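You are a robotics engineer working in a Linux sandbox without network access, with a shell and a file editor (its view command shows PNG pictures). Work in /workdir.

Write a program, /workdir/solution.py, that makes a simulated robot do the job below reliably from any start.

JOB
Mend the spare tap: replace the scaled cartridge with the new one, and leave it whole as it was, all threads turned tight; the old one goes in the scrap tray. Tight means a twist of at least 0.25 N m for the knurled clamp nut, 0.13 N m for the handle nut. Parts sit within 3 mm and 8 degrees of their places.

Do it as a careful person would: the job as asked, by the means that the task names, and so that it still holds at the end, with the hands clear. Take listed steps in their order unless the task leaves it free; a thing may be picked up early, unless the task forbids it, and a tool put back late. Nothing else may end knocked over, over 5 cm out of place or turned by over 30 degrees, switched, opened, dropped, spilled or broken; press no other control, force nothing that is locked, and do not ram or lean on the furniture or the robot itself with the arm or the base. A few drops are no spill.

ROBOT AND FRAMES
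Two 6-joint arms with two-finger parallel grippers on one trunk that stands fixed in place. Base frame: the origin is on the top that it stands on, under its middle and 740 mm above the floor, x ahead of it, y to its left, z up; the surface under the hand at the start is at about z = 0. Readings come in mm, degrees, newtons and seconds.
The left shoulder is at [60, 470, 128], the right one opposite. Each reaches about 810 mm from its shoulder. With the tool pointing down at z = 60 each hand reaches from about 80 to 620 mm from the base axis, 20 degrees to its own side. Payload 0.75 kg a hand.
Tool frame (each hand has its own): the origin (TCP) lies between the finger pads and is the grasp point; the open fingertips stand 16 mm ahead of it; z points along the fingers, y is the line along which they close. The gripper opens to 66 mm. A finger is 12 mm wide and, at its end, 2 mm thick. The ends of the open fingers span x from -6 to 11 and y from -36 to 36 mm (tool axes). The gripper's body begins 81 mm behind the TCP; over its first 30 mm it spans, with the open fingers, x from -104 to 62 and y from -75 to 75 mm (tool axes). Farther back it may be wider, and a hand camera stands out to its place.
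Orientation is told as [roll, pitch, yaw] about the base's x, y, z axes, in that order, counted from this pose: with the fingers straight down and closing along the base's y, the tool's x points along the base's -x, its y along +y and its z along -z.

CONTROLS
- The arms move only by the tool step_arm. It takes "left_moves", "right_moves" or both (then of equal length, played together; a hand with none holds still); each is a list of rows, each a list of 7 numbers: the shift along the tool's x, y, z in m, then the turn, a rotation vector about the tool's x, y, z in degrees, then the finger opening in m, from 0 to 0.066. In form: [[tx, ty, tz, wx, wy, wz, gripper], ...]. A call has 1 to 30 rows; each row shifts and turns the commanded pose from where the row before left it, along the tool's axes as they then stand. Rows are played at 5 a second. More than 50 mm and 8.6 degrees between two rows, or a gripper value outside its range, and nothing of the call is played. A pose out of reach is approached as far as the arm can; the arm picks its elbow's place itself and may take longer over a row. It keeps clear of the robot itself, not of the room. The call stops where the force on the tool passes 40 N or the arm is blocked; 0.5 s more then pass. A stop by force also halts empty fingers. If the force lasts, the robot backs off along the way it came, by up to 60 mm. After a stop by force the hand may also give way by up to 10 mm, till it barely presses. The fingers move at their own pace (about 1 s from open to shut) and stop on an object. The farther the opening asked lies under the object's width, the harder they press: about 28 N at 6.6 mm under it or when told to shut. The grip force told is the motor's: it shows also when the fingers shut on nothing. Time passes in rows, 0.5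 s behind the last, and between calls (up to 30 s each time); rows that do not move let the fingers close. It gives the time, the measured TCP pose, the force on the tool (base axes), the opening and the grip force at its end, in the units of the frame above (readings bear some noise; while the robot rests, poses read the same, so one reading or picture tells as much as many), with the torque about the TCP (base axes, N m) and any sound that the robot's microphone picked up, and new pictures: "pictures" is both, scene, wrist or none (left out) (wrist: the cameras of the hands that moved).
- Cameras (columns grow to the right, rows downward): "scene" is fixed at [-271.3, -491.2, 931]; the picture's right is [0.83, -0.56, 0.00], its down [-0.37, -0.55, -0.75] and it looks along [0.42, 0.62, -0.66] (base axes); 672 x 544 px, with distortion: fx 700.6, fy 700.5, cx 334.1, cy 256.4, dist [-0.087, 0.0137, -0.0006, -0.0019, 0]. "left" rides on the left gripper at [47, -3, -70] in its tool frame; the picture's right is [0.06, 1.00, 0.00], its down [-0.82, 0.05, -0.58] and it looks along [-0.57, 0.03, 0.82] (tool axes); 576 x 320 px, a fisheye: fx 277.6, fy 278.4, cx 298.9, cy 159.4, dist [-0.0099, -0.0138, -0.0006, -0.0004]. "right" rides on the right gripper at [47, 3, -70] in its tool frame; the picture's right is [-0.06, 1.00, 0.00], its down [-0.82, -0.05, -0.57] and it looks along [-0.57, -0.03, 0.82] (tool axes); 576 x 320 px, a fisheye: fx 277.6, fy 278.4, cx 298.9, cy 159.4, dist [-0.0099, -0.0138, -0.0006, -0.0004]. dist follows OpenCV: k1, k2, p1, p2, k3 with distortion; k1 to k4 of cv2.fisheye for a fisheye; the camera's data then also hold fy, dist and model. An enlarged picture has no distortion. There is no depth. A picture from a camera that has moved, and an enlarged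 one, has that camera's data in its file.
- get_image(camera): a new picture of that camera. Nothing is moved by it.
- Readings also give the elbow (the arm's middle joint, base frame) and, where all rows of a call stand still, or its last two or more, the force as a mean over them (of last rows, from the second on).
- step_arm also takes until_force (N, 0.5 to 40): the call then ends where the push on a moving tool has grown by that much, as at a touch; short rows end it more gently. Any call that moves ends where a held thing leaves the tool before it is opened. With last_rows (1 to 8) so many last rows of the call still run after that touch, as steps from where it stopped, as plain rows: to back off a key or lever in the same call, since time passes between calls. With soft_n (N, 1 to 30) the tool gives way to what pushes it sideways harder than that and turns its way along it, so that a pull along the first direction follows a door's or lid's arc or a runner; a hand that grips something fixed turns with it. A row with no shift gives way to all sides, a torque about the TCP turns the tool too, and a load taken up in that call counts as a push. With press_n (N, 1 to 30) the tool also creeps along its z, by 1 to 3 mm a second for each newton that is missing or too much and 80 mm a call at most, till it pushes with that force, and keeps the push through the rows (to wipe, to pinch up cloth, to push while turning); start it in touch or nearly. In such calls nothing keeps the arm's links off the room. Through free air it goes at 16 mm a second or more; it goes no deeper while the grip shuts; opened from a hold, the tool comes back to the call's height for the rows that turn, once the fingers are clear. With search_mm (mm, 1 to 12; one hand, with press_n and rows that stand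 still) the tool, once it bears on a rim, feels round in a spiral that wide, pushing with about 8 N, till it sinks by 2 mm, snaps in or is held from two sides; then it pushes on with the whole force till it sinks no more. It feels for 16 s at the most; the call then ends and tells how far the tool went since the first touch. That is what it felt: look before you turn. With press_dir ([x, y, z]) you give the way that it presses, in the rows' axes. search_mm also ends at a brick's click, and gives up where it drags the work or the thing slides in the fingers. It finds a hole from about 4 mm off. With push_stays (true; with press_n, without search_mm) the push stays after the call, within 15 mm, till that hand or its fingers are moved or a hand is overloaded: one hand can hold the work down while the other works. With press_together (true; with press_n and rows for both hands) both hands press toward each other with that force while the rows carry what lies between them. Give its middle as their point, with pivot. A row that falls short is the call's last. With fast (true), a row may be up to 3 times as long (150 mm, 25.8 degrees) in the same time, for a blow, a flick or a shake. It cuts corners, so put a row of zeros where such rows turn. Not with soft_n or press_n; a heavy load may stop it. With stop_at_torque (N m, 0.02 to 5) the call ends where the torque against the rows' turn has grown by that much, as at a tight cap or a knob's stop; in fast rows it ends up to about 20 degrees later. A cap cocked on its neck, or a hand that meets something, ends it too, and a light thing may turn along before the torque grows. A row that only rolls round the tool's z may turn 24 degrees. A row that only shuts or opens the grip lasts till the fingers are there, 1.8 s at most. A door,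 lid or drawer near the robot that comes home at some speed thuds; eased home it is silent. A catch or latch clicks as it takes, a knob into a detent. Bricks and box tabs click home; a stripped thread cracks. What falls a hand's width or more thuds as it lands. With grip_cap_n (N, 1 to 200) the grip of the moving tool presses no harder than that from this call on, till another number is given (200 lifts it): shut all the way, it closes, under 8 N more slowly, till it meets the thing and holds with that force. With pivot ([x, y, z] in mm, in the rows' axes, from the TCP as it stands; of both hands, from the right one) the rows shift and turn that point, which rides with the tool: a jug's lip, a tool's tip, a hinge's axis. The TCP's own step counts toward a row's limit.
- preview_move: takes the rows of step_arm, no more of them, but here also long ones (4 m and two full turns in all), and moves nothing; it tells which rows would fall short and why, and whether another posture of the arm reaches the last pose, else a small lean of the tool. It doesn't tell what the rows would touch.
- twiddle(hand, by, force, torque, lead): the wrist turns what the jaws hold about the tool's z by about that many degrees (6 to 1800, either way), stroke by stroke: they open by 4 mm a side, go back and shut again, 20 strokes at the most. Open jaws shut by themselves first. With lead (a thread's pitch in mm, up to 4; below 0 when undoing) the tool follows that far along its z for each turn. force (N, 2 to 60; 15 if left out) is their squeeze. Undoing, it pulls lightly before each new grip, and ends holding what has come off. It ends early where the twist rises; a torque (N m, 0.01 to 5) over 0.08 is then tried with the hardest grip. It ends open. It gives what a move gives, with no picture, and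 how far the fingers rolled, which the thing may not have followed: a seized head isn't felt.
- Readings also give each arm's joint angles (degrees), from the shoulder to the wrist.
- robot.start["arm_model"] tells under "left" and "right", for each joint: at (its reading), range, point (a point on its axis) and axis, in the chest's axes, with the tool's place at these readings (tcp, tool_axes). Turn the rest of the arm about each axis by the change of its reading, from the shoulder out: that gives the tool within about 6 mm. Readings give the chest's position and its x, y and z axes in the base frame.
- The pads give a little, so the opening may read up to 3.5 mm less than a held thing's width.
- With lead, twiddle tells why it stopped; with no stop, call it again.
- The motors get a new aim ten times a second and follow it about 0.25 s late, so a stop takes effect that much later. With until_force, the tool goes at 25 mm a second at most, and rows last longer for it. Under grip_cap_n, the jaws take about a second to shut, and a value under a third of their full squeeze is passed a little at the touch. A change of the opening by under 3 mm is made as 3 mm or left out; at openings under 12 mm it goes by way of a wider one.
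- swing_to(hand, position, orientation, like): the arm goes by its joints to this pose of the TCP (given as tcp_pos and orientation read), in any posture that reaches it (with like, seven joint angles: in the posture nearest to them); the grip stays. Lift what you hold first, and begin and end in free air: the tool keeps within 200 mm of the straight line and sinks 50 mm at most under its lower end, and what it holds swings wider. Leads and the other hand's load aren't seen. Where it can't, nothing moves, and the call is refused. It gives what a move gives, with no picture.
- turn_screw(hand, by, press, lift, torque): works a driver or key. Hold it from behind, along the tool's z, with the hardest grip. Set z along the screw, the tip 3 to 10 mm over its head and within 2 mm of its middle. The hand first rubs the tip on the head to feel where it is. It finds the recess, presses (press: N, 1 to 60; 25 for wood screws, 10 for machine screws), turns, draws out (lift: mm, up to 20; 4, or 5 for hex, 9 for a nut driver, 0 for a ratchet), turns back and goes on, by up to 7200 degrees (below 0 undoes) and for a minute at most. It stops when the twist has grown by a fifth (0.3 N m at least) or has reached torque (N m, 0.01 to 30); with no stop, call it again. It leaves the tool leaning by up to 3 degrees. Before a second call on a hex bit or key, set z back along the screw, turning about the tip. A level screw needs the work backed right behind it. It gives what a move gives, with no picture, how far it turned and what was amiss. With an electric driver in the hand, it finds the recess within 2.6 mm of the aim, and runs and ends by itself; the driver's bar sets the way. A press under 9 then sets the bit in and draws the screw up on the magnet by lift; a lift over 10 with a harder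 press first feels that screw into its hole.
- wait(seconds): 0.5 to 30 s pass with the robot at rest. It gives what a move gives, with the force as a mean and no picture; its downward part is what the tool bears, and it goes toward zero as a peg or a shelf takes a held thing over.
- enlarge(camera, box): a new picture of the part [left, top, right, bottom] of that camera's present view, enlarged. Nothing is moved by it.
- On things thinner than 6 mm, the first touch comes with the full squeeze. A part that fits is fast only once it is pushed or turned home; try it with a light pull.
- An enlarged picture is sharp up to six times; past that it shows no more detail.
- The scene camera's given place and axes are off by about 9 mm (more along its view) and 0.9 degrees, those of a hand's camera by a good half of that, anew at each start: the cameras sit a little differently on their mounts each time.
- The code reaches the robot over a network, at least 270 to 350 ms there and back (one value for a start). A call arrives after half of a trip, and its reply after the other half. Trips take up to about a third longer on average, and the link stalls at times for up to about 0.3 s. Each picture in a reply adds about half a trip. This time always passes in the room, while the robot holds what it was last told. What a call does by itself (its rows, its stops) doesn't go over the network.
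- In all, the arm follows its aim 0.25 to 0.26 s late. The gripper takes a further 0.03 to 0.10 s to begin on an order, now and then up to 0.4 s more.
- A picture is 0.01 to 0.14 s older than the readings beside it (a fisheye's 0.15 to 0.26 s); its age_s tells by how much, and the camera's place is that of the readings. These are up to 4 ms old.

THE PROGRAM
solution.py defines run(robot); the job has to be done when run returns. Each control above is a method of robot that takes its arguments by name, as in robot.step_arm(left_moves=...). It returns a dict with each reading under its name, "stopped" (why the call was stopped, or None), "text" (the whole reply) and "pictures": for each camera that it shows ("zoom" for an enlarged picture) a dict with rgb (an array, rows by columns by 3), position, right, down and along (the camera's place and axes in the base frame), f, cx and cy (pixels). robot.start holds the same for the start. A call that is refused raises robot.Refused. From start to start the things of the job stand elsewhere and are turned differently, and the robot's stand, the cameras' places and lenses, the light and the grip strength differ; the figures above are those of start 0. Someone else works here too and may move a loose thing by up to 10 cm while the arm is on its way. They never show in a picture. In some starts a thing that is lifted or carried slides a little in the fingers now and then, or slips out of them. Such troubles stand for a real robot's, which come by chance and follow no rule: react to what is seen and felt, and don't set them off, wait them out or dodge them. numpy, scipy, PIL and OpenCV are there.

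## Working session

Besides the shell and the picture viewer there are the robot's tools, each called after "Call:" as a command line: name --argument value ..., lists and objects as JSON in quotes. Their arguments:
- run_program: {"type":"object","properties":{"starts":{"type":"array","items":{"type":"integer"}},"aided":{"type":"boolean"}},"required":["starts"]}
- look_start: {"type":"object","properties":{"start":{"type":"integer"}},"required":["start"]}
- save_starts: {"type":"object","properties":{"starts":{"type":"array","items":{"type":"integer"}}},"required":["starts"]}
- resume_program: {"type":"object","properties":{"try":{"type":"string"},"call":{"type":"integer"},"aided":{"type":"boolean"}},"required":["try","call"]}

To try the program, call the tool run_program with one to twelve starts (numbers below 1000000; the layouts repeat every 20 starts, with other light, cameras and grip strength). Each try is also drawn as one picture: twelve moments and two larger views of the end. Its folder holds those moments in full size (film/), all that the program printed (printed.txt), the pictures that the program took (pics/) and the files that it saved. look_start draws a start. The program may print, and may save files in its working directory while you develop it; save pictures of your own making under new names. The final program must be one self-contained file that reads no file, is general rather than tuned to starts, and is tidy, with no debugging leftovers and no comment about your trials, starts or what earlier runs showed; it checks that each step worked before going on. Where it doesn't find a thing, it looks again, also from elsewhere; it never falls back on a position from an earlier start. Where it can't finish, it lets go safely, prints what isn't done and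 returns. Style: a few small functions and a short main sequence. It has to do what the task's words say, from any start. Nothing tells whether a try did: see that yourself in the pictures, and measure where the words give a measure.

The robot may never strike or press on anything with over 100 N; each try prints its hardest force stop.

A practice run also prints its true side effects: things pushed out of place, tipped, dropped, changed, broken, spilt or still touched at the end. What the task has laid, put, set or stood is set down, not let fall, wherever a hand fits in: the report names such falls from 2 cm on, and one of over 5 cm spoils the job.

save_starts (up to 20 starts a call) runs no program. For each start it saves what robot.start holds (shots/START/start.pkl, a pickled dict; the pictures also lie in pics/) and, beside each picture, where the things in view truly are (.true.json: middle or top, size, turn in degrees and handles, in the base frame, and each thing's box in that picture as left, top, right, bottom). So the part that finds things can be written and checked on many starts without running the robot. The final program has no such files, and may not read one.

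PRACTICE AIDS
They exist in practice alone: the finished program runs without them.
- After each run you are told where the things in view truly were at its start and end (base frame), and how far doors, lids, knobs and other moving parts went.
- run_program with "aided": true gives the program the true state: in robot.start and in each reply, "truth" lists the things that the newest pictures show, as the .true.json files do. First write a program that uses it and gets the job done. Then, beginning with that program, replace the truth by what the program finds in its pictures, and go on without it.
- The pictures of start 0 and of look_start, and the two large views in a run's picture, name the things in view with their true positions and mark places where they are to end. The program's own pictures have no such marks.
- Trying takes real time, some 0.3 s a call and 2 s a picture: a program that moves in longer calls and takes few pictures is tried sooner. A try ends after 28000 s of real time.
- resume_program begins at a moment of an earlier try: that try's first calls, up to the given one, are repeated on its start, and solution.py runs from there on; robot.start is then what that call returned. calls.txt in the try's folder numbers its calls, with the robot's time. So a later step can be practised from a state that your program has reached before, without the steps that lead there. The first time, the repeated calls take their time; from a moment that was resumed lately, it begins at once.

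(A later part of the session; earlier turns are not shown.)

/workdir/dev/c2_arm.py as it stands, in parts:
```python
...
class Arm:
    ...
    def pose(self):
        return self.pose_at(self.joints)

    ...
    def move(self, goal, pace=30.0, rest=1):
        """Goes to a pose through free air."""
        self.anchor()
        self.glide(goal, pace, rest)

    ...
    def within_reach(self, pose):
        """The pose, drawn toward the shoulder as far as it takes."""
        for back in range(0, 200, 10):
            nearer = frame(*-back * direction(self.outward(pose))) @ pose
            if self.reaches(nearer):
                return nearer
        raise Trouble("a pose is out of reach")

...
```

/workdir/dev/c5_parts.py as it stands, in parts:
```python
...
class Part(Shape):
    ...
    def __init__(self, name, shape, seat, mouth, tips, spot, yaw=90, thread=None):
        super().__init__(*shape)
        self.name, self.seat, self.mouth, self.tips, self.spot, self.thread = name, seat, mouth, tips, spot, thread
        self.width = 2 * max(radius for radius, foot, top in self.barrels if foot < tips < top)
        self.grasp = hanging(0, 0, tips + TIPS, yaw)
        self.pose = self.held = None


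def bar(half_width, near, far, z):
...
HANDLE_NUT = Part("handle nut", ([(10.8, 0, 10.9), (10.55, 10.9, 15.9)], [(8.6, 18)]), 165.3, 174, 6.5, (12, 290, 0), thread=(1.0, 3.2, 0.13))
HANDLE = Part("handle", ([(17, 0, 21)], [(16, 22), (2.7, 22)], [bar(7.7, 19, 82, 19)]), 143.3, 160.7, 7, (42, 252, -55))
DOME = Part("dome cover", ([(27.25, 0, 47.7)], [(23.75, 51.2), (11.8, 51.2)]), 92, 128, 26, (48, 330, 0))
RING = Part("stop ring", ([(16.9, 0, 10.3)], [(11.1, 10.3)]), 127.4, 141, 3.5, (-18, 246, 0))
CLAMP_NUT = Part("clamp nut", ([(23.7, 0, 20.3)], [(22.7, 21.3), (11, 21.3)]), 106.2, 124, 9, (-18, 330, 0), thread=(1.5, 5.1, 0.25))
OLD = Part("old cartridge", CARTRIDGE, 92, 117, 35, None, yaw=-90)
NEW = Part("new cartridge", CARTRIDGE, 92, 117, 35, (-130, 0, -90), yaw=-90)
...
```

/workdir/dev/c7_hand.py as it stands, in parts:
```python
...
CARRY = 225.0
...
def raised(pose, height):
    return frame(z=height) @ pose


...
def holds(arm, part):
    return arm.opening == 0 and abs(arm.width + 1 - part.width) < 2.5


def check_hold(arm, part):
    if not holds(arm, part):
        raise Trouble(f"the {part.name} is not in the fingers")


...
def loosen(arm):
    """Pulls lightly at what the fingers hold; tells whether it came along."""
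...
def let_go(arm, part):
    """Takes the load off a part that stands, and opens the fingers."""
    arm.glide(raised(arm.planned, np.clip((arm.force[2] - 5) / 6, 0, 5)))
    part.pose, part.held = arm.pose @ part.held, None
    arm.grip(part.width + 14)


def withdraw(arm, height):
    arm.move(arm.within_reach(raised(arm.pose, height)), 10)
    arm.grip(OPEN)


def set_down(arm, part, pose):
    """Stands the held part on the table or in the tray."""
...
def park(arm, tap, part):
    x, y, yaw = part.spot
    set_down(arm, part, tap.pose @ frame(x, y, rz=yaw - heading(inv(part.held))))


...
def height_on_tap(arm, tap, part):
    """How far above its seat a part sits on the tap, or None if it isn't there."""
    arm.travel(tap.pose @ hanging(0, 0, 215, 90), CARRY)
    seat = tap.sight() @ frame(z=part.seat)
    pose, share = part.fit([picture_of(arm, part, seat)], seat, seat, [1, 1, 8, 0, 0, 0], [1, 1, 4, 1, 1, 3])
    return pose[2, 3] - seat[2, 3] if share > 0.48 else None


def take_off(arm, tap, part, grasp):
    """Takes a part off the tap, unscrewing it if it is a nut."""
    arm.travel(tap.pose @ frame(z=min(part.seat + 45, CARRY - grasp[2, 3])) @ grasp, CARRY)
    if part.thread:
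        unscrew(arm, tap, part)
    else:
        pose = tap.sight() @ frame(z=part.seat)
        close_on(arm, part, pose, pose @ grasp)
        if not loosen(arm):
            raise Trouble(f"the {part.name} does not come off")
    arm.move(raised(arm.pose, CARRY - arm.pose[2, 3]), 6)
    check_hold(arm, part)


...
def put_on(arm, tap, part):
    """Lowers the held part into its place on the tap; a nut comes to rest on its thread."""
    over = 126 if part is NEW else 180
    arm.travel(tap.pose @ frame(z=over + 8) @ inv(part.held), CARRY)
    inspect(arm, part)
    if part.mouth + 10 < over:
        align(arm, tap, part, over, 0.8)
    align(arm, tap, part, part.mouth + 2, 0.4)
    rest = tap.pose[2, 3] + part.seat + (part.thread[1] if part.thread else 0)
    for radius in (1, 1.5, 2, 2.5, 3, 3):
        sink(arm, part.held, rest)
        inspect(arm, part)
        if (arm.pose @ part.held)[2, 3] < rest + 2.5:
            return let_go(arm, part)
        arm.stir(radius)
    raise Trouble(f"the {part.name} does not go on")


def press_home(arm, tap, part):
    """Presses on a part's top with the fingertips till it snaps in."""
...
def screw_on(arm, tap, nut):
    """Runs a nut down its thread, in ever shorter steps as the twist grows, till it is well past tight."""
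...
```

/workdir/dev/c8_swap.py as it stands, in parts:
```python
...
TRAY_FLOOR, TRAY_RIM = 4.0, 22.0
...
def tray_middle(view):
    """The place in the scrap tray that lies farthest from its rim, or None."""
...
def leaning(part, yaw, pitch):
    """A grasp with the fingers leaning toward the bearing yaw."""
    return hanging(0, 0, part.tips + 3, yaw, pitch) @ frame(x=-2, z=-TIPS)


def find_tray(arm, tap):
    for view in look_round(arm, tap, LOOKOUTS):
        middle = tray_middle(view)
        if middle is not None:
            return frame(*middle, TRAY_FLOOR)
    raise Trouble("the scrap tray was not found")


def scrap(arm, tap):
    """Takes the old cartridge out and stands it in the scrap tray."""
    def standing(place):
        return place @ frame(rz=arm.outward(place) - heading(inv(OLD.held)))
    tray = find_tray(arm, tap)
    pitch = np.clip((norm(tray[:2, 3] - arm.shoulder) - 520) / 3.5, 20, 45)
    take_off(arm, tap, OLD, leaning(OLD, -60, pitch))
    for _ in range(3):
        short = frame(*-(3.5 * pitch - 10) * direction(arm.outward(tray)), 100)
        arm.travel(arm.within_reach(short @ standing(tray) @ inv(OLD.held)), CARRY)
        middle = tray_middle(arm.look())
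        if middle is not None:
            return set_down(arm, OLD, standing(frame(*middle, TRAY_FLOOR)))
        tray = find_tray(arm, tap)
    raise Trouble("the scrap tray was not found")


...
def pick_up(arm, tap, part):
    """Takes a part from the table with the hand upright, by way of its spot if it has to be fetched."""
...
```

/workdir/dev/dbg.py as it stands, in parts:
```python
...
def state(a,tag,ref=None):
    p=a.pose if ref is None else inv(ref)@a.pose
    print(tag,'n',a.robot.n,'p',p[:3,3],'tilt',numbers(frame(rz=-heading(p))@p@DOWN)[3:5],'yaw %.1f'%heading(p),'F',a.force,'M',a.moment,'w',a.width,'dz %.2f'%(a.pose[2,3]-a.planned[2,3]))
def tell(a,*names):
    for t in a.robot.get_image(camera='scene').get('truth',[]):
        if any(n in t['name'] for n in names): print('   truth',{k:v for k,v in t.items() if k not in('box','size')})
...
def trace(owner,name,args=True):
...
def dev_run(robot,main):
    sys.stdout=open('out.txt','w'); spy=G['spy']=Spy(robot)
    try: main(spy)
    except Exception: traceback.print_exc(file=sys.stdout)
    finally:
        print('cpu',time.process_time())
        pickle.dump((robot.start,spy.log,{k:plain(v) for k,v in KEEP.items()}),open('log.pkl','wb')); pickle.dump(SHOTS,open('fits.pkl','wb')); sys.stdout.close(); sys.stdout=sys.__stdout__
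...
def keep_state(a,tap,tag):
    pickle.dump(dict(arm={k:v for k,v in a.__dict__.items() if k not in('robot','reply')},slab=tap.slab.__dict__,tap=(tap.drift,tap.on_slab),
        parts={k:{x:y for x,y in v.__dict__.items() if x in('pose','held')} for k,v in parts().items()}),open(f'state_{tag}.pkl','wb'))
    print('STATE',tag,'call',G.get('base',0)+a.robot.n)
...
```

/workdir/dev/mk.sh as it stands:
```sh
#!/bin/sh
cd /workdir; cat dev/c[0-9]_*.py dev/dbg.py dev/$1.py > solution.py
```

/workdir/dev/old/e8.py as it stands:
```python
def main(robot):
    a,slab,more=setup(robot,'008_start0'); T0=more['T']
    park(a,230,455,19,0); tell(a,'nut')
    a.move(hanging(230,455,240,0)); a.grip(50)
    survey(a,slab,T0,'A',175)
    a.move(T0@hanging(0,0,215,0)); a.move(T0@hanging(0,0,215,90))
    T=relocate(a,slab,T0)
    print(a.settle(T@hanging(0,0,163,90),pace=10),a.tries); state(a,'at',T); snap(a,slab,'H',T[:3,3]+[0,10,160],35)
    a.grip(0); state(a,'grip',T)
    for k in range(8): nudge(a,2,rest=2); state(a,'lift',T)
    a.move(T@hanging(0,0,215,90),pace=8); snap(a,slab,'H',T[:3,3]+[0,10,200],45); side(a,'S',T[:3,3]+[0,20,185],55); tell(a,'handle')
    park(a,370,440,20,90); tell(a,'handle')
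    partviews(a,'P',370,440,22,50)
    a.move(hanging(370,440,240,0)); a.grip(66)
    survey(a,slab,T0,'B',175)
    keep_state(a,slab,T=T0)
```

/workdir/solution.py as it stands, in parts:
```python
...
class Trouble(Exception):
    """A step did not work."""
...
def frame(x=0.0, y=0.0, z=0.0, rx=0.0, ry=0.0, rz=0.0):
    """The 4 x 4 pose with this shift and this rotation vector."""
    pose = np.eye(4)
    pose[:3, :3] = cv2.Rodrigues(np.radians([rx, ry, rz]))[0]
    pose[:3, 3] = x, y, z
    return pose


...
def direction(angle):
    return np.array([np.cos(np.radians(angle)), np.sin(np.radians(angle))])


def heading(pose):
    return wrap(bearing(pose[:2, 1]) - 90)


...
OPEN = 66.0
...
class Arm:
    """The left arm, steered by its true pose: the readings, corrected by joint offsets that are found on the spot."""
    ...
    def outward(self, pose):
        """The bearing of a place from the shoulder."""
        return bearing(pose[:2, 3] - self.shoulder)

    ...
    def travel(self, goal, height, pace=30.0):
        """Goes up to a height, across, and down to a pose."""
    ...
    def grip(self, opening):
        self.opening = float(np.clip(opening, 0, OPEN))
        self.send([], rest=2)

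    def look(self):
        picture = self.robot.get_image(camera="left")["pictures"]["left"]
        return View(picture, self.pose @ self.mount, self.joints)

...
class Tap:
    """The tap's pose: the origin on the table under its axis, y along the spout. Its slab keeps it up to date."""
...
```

```bash
cd /workdir; cat dev/e8.py dev/dbg.py
```

```text
COVERS=(HANDLE_NUT,HANDLE,DOME,RING,CLAMP_NUT)
def traces():
    for n in ('fit_mount','find_slab','close_on','inspect','loosen','sink','set_down','take_off','find_tray','tray_middle','locate','pick_up','put_on','height_on_tap','lug_side','screw_on','press_home'): trace(globals(),n,n not in('close_on','sink','set_down','take_off','lug_side'))
    trace(Tap,'sight'); trace(Arm,'stir')
    r=Arm.roll
    def roll(a,angle,*x,**k):
        ok=r(a,angle,*x,**k); print('    roll %.1f'%angle,'Mz %.2f'%a.moment[2],'F',a.force,'w',a.width,'g',a.reply['left_grip_force'],'j7 %.1f'%a.joints[5]); return ok
    Arm.roll=roll
def main(robot):
    a=Arm(robot); traces(); tap=None
    try:
        tap=Tap(a); print('offsets',a.offsets,'slab',tap.slab.height,len(tap.slab.patches)); keep_state(a,tap,'cal')
        for part in COVERS:
            take_off(a,tap,part,part.grasp); park(a,tap,part); keep_state(a,tap,'off '+part.name)
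        scrap(a,tap); keep_state(a,tap,'scrap')
        for part in (NEW,*COVERS[::-1]):
            print('ABSENT',part.name); height_on_tap(a,tap,part)
            pick_up(a,tap,part); put_on(a,tap,part)
            if part.thread: screw_on(a,tap,part)
            if part is DOME: press_home(a,tap,part)
            withdraw(a,215-a.pose[2,3])
            print('PRESENT',part.name); height_on_tap(a,tap,part); keep_state(a,tap,'on '+part.name)
        print('DONE')
    except (Trouble,robot.Refused):
        traceback.print_exc(file=sys.stdout)
        state(a,'trouble'); tell(a,'cartridge','nut','ring','dome','handle','tray','tap'); a.look()
        if tap: keep_state(a,tap,'trouble')
def run(robot): dev_run(robot,main)
import pickle, sys, traceback, time, functools
np.set_printoptions(precision=2, suppress=True, linewidth=170)
KEEP={}; SHOTS=[]; G={}
class Spy:
    def __init__(s,robot): s.r=robot; s.start=robot.start; s.Refused=robot.Refused; s.n=0; s.log=[]; s.t=0
    def __getattr__(s,name):
        f=getattr(s.r,name)
        def g(**k):
            r=f(**k); s.n+=1; s.t=r.get('t',s.t)
            s.log.append((name,k,{a:b for a,b in r.items() if a not in('pictures','text')}))
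            if r.get('truth'): G.setdefault('truth',{}).update({t['name']:t for t in r['truth']})
            extra=[l for l in r['text'].split('\n') if l and not l.startswith(('t:','left_','right_','chest','pictures')) and 'joints allow' not in l and 'of its own' not in l and l!='taken']
            if extra: print('  #',s.n,name,extra)
            return r
        return g
def state(a,tag,ref=None):
    p=a.pose if ref is None else inv(ref)@a.pose
    print(tag,'n',a.robot.n,'p',p[:3,3],'tilt',numbers(frame(rz=-heading(p))@p@DOWN)[3:5],'yaw %.1f'%heading(p),'F',a.force,'M',a.moment,'w',a.width,'dz %.2f'%(a.pose[2,3]-a.planned[2,3]))
def tell(a,*names):
    for t in a.robot.get_image(camera='scene').get('truth',[]):
        if any(n in t['name'] for n in names): print('   truth',{k:v for k,v in t.items() if k not in('box','size')})
def short(v):
    if isinstance(v,np.ndarray) and v.shape==(4,4): return str(numbers(v))
    if isinstance(v,tuple): return '('+', '.join(short(x) for x in v)+')'
    if isinstance(v,(float,np.floating)): return '%.2f'%v
    if isinstance(v,Shape): return getattr(v,'name','tap')
    if isinstance(v,(View,Arm,Tap,Slab,list,dict)) or callable(v) or type(v).__name__=='Job': return '.'
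    return str(v)
def trace(owner,name,args=True):
    f=owner[name] if isinstance(owner,dict) else getattr(owner,name)
    def g(*a,**k):
        G['d']=G.get('d',0)+1
        try: r=f(*a,**k)
        except Exception as e: print(' '*G['d']+name,'RAISES',repr(e),'n',G['spy'].n); raise
        finally: G['d']-=1
        print(' '*G['d']+name,*( [short(x) for x in a if short(x)!='.'] if args else []),'->',short(r),'n',G['spy'].n,'t %.0f'%G['spy'].t); sys.stdout.flush()
        return r
    if isinstance(owner,dict): owner[name]=g
    else: setattr(owner,name,g)
_fit=Shape.fit
def fit(self,views,guess,about,spans,spread):
    pose,share=_fit(self,views,guess,about,spans,spread)
    v=views[0]; im=v.rgb.copy()
    for p in v.project(apply(pose,self.whole(apply(inv(pose),v.pose[:3,3])))[:,0]):
        if abs(p).max()<5000: cv2.circle(im,tuple(int(round(c)) for c in p),1,(0,255,0),-1)
    k=len(SHOTS); cv2.putText(im,'%d %s %.2f n%d'%(k,getattr(self,'name','tap'),share,G['spy'].n),(5,25),0,0.8,(255,255,0),2)
    cv2.imwrite('fit%03d.jpg'%k,im[...,::-1])
    SHOTS.append((getattr(self,'name','tap'),[('View',{**x.lens,'rgb':cv2.imencode('.png',x.rgb)[1]},x.pose,x.joints) for x in views],guess,about,spans,spread,pose,share))
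    print(' '*G.get('d',0)+' fit',k,getattr(self,'name','tap'),'off',numbers(inv(about)@pose@inv(guess)@about),'share %.2f'%share)
    return pose,share
Shape.fit=fit
def plain(v):
    if isinstance(v,View): return ('View',v.lens,v.pose,v.joints)
    if isinstance(v,list): return [plain(x) for x in v]
    return v
def dev_run(robot,main):
    sys.stdout=open('out.txt','w'); spy=G['spy']=Spy(robot)
    try: main(spy)
    except Exception: traceback.print_exc(file=sys.stdout)
    finally:
        print('cpu',time.process_time())
        pickle.dump((robot.start,spy.log,{k:plain(v) for k,v in KEEP.items()}),open('log.pkl','wb')); pickle.dump(SHOTS,open('fits.pkl','wb')); sys.stdout.close(); sys.stdout=sys.__stdout__
def parts(): return {k:v for k,v in globals().items() if isinstance(v,Part)}
def keep_state(a,tap,tag):
    pickle.dump(dict(arm={k:v for k,v in a.__dict__.items() if k not in('robot','reply')},slab=tap.slab.__dict__,tap=(tap.drift,tap.on_slab),
        parts={k:{x:y for x,y in v.__dict__.items() if x in('pose','held')} for k,v in parts().items()}),open(f'state_{tag}.pkl','wb'))
    print('STATE',tag,'call',G.get('base',0)+a.robot.n)
def restore(robot,run,tag,base=0):
    S=pickle.load(open(f'/workdir/runs/{run}/state_{tag}.pkl','rb')); G['base']=base
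    a=Arm.__new__(Arm); a.__dict__.update(S['arm']); a.robot=robot; a.note(robot.wait(seconds=0.5))
    tap=Tap.__new__(Tap); tap.arm=a; tap.slab=Slab.__new__(Slab); tap.slab.__dict__.update(S['slab']); tap.drift,tap.on_slab=S['tap']
    for k,v in S['parts'].items(): globals()[k].__dict__.update(v)
    return a,tap
def side(a,name,p,r=48):
    L=pickle.load(open('/workdir/shots/0/start.pkl','rb'))['pictures']['scene']
    q=apply(inv(View(L).pose),np.array(p,float)+[-10,-5,0]); c=q[:2]/q[2]*L['f']+[L['cx'],L['cy']]
    KEEP.setdefault(name,[]).append(View(a.robot.enlarge(camera='scene',box=[int(c[0]-r),int(c[1]-r),int(c[0]+r),int(c[1]+r)])['pictures']['zoom']))
```

```bash
cd /workdir; cat > dev/c9_job.py <<'EOF'


# ---------------------------------------------------------------- the job

COVERS = (HANDLE_NUT, HANDLE, DOME, RING, CLAMP_NUT)


def remove(arm, tap, part):
    """Takes a part off the tap and stands it on its spot."""
    if not holds(arm, part):
        if on_tap(arm, tap, part):
            take_off(arm, tap, part, part.grasp)
        else:
            pick_up(arm, tap, part)
    park(arm, tap, part)


def refit(arm, tap, part):
    """Puts a part on the tap, makes it fast and checks that it is home."""
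    if not holds(arm, part) and not on_tap(arm, tap, part):
        pick_up(arm, tap, part)
    if holds(arm, part):
        put_on(arm, tap, part)
    if part.thread:
        screw_on(arm, tap, part)
    if part is DOME:
        press_home(arm, tap, part)
    withdraw(arm, 215 - arm.pose[2, 3])


def clear_hand(arm, part):
    """Raises the hand, with the part if that is still held and comes along."""
    if not (holds(arm, part) and loosen(arm)):
        let_go(arm, part)
    arm.move(arm.within_reach(raised(arm.pose, max(0, CARRY - arm.pose[2, 3]))), 8)


def attempt(step, arm, tap, part):
    for tries_left in (3, 2, 1, 0):
        try:
            return step(arm, tap, part)
        except (Trouble, arm.robot.Refused) as trouble:
            print(f"{part.name}: {trouble}")
            clear_hand(arm, part)
            if not tries_left:
                raise
EOF
sed -n 1,200p runs/031*/out.txt | cut -c1-170 | tail -40
```

```text
tips 2.5 turn -1 0.21/[-17.0] 0.19/[-17.0] 0.21/[-18.0] 0.21/[-18.0] 0.19/[-18.0] 0.17/[-18.0] 0.13/[-19.0] 0.15/[-19.0] 0.19/[-19.0] 0.24/[-19.0] 0.22/[-20.0] 0.24/[-20.
end n 156 p [ -2.52  -2.51 183.8 ] tilt [-0.06  0.56] yaw 39.1 F [-4.7  2.5  0.2] M [-0.23  0.05  0.23] w 20.8 dz 1.11
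[179.0, -23.0]
sight -> [267.06 151.46  -0.65   0.02   0.08  -0.48] n 159 t 1553
close_on -> None n 163 t 1559
gripped n 163 p [ -0.09   0.36 183.3 ] tilt [ 0.01 -0.09] yaw 143.3 F [ 1.5 -1.9  0.6] M [ 0.09 -0.02  0.  ] w 20.9 dz 0.09
tips 2.5 turn 1 -0.10/[-23.0] -0.14/[-23.0] -0.13/[-23.0] -0.15/[-23.0] -0.07/[-23.0] -0.16/[-23.0] -0.14/[-22.0] -0.18/[-22.0] -0.14/[-22.0] -0.23/[-22.0]
end n 173 p [ -0.79   0.55 183.2 ] tilt [ 0.07 -0.11] yaw 152.1 F [ 2.8 -2.4  0.1] M [ 0.21 -0.06 -0.23] w 20.7 dz -0.00
[179.0, -22.0]
sight -> [267.33 151.75  -0.43   0.12   0.    -0.52] n 176 t 1584
close_on -> None n 192 t 1606
gripped n 192 p [  0.29   0.52 188.67] tilt [-0.18  0.11] yaw 103.7 F [ 1.3 -3.4  4.8] M [0.16 0.03 0.01] w 20.8 dz -0.10
tips 6.5 turn -1 0.24/[-22.0] 0.26/[-22.0] 0.24/[-22.0] 0.23/[-23.0] 0.25/[-23.0] 0.17/[-23.0] 0.20/[-24.0] 0.11/[-24.0] 0.12/[-24.0] 0.18/[-24.0] 0.21/[-24.0] 0.27/[-24.
end n 214 p [  2.78   1.92 188.07] tilt [-0.21 -0.16] yaw 39.5 F [ 2.8 -1.5  4.2] M [ 0.08 -0.01  0.24] w 21.0 dz -0.70
[178.0, -27.0]
sight -> [267.18 151.64  -0.68   0.05   0.05  -0.57] n 217 t 1654
close_on -> None n 227 t 1668
gripped n 227 p [ -0.02   0.   192.13] tilt [0.04 0.1 ] yaw 144.0 F [-1.1  3.1 -3.5] M [-0.15 -0.15  0.03] w 20.6 dz 0.70
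tips 10 turn 1 -0.10/[-27.0] -0.19/[-27.0] -0.21/[-27.0] -0.19/[-27.0] -0.26/[-26.0] -0.22/[-26.0] -0.28/[-25.0] -0.24/[-25.0] -0.26/[-25.0] -0.25/[-24.0]
end n 237 p [  0.08  -0.2  192.43] tilt [0.01 0.07] yaw 152.1 F [1.  0.  0.4] M [ 0.04  0.03 -0.25] w 20.4 dz 1.00
[179.0, -24.0]
sight -> [267.25 151.85  -0.64   0.11   0.02  -0.62] n 240 t 1693
close_on -> None n 246 t 1702
gripped n 246 p [  0.42  -0.11 191.47] tilt [-0.29  0.01] yaw 103.5 F [ 0.5 -1.2  0.1] M [ 0.12 -0.02  0.1 ] w 20.7 dz 0.19
tips 10 turn -1 0.25/[-24.0] 0.27/[-25.0] 0.13/[-25.0] 0.18/[-25.0] 0.19/[-25.0] 0.27/[-26.0] 0.28/[-26.0] 0.21/[-26.0] 0.23/[-27.0] 0.16/[-27.0] 0.19/[-27.0] 0.26/[-27.0
end n 268 p [ -0.67  -1.11 193.07] tilt [-0.31 -0.28] yaw 38.7 F [-0.5  1.4  0.3] M [-0.03  0.03  0.21] w 20.4 dz 1.78
[178.0, -30.0]
sight -> [267.04 151.52  -0.78   0.07   0.07  -0.56] n 271 t 1748
close_on -> None n 280 t 1760
gripped n 280 p [  0.37  -0.14 185.23] tilt [-0.05 -0.01] yaw 103.6 F [ 1.5 -2.9  0.2] M [0.13 0.06 0.  ] w 20.6 dz 0.20
tips 2.5 turn -1 0.28/[-30.0] 0.26/[-30.0] 0.29/[-31.0] 0.28/[-31.0] 0.30/[-31.0] 0.31/[-32.0] 0.34/[-32.0] 0.28/[-32.0] 0.18/[-33.0] 0.22/[-33.0] 0.18/[-33.0] 0.29/[-33.
end n 302 p [ -5.49  -4.46 186.14] tilt [-0.23  0.45] yaw 38.6 F [-0.8 -4.8  0.6] M [-0.18 -0.04  0.24] w 18.9 dz 1.11
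[177.0, -35.0]
sight -> [267.13 151.46  -0.6   -0.     0.03  -0.55] n 305 t 1808
close_on -> None n 311 t 1817
gripped n 311 p [ -0.22   0.3  183.75] tilt [-0.1   0.05] yaw 144.0 F [-0.6  1.9  2.4] M [-0.24  0.13 -0.01] w 20.4 dz 0.10
tips 2.5 turn 1 -0.11/[-35.0] -0.23/[-34.0] -0.24/[-34.0] -0.25/[-34.0] -0.25/[-34.0] -0.28/[-33.0] -0.23/[-33.0] -0.22/[-33.0] -0.24/[-32.0] -0.20/[-32.0]
end n 321 p [ -0.32   0.39 183.65] tilt [-0.05  0.14] yaw 152.5 F [ 0.4 -1.8  3.3] M [ 0.14  0.03 -0.2 ] w 20.7 dz -0.00
[178.0, -32.0]
cpu 9.68368206
```

```bash
cd /workdir; python3 - <<'EOF'
import re
p='dev/c5_parts.py'; s=open(p).read()
s=s.replace("""        self.pose = self.held = None
""","""        self.pose = self.held = None
        self.on_tap = True
""")
open(p,'w').write(s)
p='dev/c7_hand.py'; s=open(p).read()
s=s.replace("""    arm.move(raised(arm.pose, CARRY - arm.pose[2, 3]), 6)
    check_hold(arm, part)
""","""    part.on_tap = False
    arm.move(raised(arm.pose, CARRY - arm.pose[2, 3]), 6)
    check_hold(arm, part)
""")
s=s.replace("""        if (arm.pose @ part.held)[2, 3] < rest + 2.5:
            return let_go(arm, part)
""","""        if (arm.pose @ part.held)[2, 3] < rest + 2.5:
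            part.on_tap = True
            return let_go(arm, part)
""")
open(p,'w').write(s)
p='dev/c8_swap.py'; s=open(p).read()
s=s.replace('''def scrap(arm, tap):
    """Takes the old cartridge out and stands it in the scrap tray."""
    def standing(place):
        return place @ frame(rz=arm.outward(place) - heading(inv(OLD.held)))
    tray = find_tray(arm, tap)
    pitch = np.clip((norm(tray[:2, 3] - arm.shoulder) - 520) / 3.5, 20, 45)
    take_off(arm, tap, OLD, leaning(OLD, -60, pitch))
    for _ in range(3):
        short = frame(*-(3.5 * pitch - 10) * direction(arm.outward(tray)), 100)
        arm.travel(arm.within_reach(short @ standing(tray) @ inv(OLD.held)), CARRY)
        middle = tray_middle(arm.look())
        if middle is not None:
            return set_down(arm, OLD, standing(frame(*middle, TRAY_FLOOR)))
        tray = find_tray(arm, tap)
    raise Trouble("the scrap tray was not found")
''','''def scrap(arm, tap, part):
    """Takes the old cartridge out and stands it in the scrap tray."""
    def standing(place):
        return place @ frame(rz=arm.outward(place) - heading(inv(part.held)))
    tray = find_tray(arm, tap)
    pitch = np.clip((norm(tray[:2, 3] - arm.shoulder) - 520) / 3.5, 20, 45)
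    if part.on_tap:
        take_off(arm, tap, part, leaning(part, -60, pitch))
    check_hold(arm, part)
    short = frame(*-(3.5 * pitch - 10) * direction(arm.outward(tray)), 100)
    arm.travel(arm.within_reach(short @ standing(tray) @ inv(part.held)), CARRY)
    middle = tray_middle(arm.look())
    if middle is None:
        raise Trouble("the scrap tray is not where it was")
    set_down(arm, part, standing(frame(*middle, TRAY_FLOOR)))
''')
open(p,'w').write(s)
EOF
cat > dev/c9_job.py <<'EOF'


# ---------------------------------------------------------------- the job

COVERS = (HANDLE_NUT, HANDLE, DOME, RING, CLAMP_NUT)


def remove(arm, tap, part):
    """Takes a part off the tap and stands it on its spot."""
    if part.on_tap:
        take_off(arm, tap, part, part.grasp)
    elif not holds(arm, part):
        pick_up(arm, tap, part)
    park(arm, tap, part)


def refit(arm, tap, part):
    """Puts a part on the tap, makes it fast and checks that it is home."""
    if not part.on_tap:
        if not holds(arm, part):
            pick_up(arm, tap, part)
        put_on(arm, tap, part)
    if part.thread:
        screw_on(arm, tap, part)
    if part is DOME:
        press_home(arm, tap, part)
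    withdraw(arm, 215 - arm.pose[2, 3])
    height_on_tap(arm, tap, part)


def recover(arm, tap, part):
    """Raises the hand after a mishap, with the part if that is held and comes along; else looks for it on the tap."""
    kept = holds(arm, part) and loosen(arm)
    if not kept:
        arm.grip(part.width + 14)
    arm.move(arm.within_reach(raised(arm.pose, max(0, CARRY - arm.pose[2, 3]))), 8)
    if not kept:
        arm.grip(OPEN)
    part.on_tap = not kept and height_on_tap(arm, tap, part) is not None


def attempt(step, arm, tap, part):
    for tries_left in (2, 1, 0):
        try:
            return step(arm, tap, part)
        except (Trouble, arm.robot.Refused) as trouble:
            if not tries_left:
                raise
            print(f"Trying again: {trouble}.")
            recover(arm, tap, part)


def steps():
    NEW.on_tap = False
    return [(remove, part) for part in COVERS] + [(scrap, OLD)] + [(refit, part) for part in (NEW, *COVERS[::-1])]
EOF
cat > dev/e10.py <<'EOF'
def traces():
    for n in ('fit_mount','find_slab','close_on','inspect','loosen','sink','set_down','take_off','find_tray','tray_middle','locate','pick_up','put_on','height_on_tap','lug_side','screw_on','press_home'): trace(globals(),n,n not in('close_on','sink','set_down','take_off','lug_side'))
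    trace(Tap,'sight'); trace(Arm,'stir')
    r=Arm.roll
    def roll(a,angle,*x,**k):
        ok=r(a,angle,*x,**k); print('    roll %.1f'%angle,'Mz %.2f'%a.moment[2],'F',a.force,'w',a.width,'g',a.reply['left_grip_force'],'j7 %.1f'%a.joints[5]); return ok
    Arm.roll=roll
    rec=recover
    def recover2(a,tap,part):
        G['tr']=G.get('tr',0)+1
        traceback.print_exc(file=sys.stdout); state(a,'TROUBLE'); tell(a,'cartridge','nut','ring','dome','handle','tray','tap'); keep_state(a,tap,'trouble%d'%G['tr'])
        rec(a,tap,part)
    globals()['recover']=recover2
def main(robot):
    a=Arm(robot); traces(); tap=None
    try:
        tap=Tap(a); print('offsets',a.offsets,'slab',tap.slab.height,len(tap.slab.patches)); keep_state(a,tap,'cal')
        for step,part in steps():
            attempt(step,a,tap,part); keep_state(a,tap,step.__name__+' '+part.name)
        print('DONE')
    except (Trouble,robot.Refused):
        traceback.print_exc(file=sys.stdout)
        state(a,'FAILED'); tell(a,'cartridge','nut','ring','dome','handle','tray','tap'); a.look()
        if tap: keep_state(a,tap,'failed')
def run(robot): dev_run(robot,main)
EOF
sed -i "s/if x in('pose','held')/if x in('pose','held','on_tap')/" dev/dbg.py
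sh dev/mk.sh e10; python3 -c "
import importlib.util as u
s=u.spec_from_file_location('s','solution.py'); m=u.module_from_spec(s); s.loader.exec_module(m); print(len(m.steps()))"
```

```text
12
```

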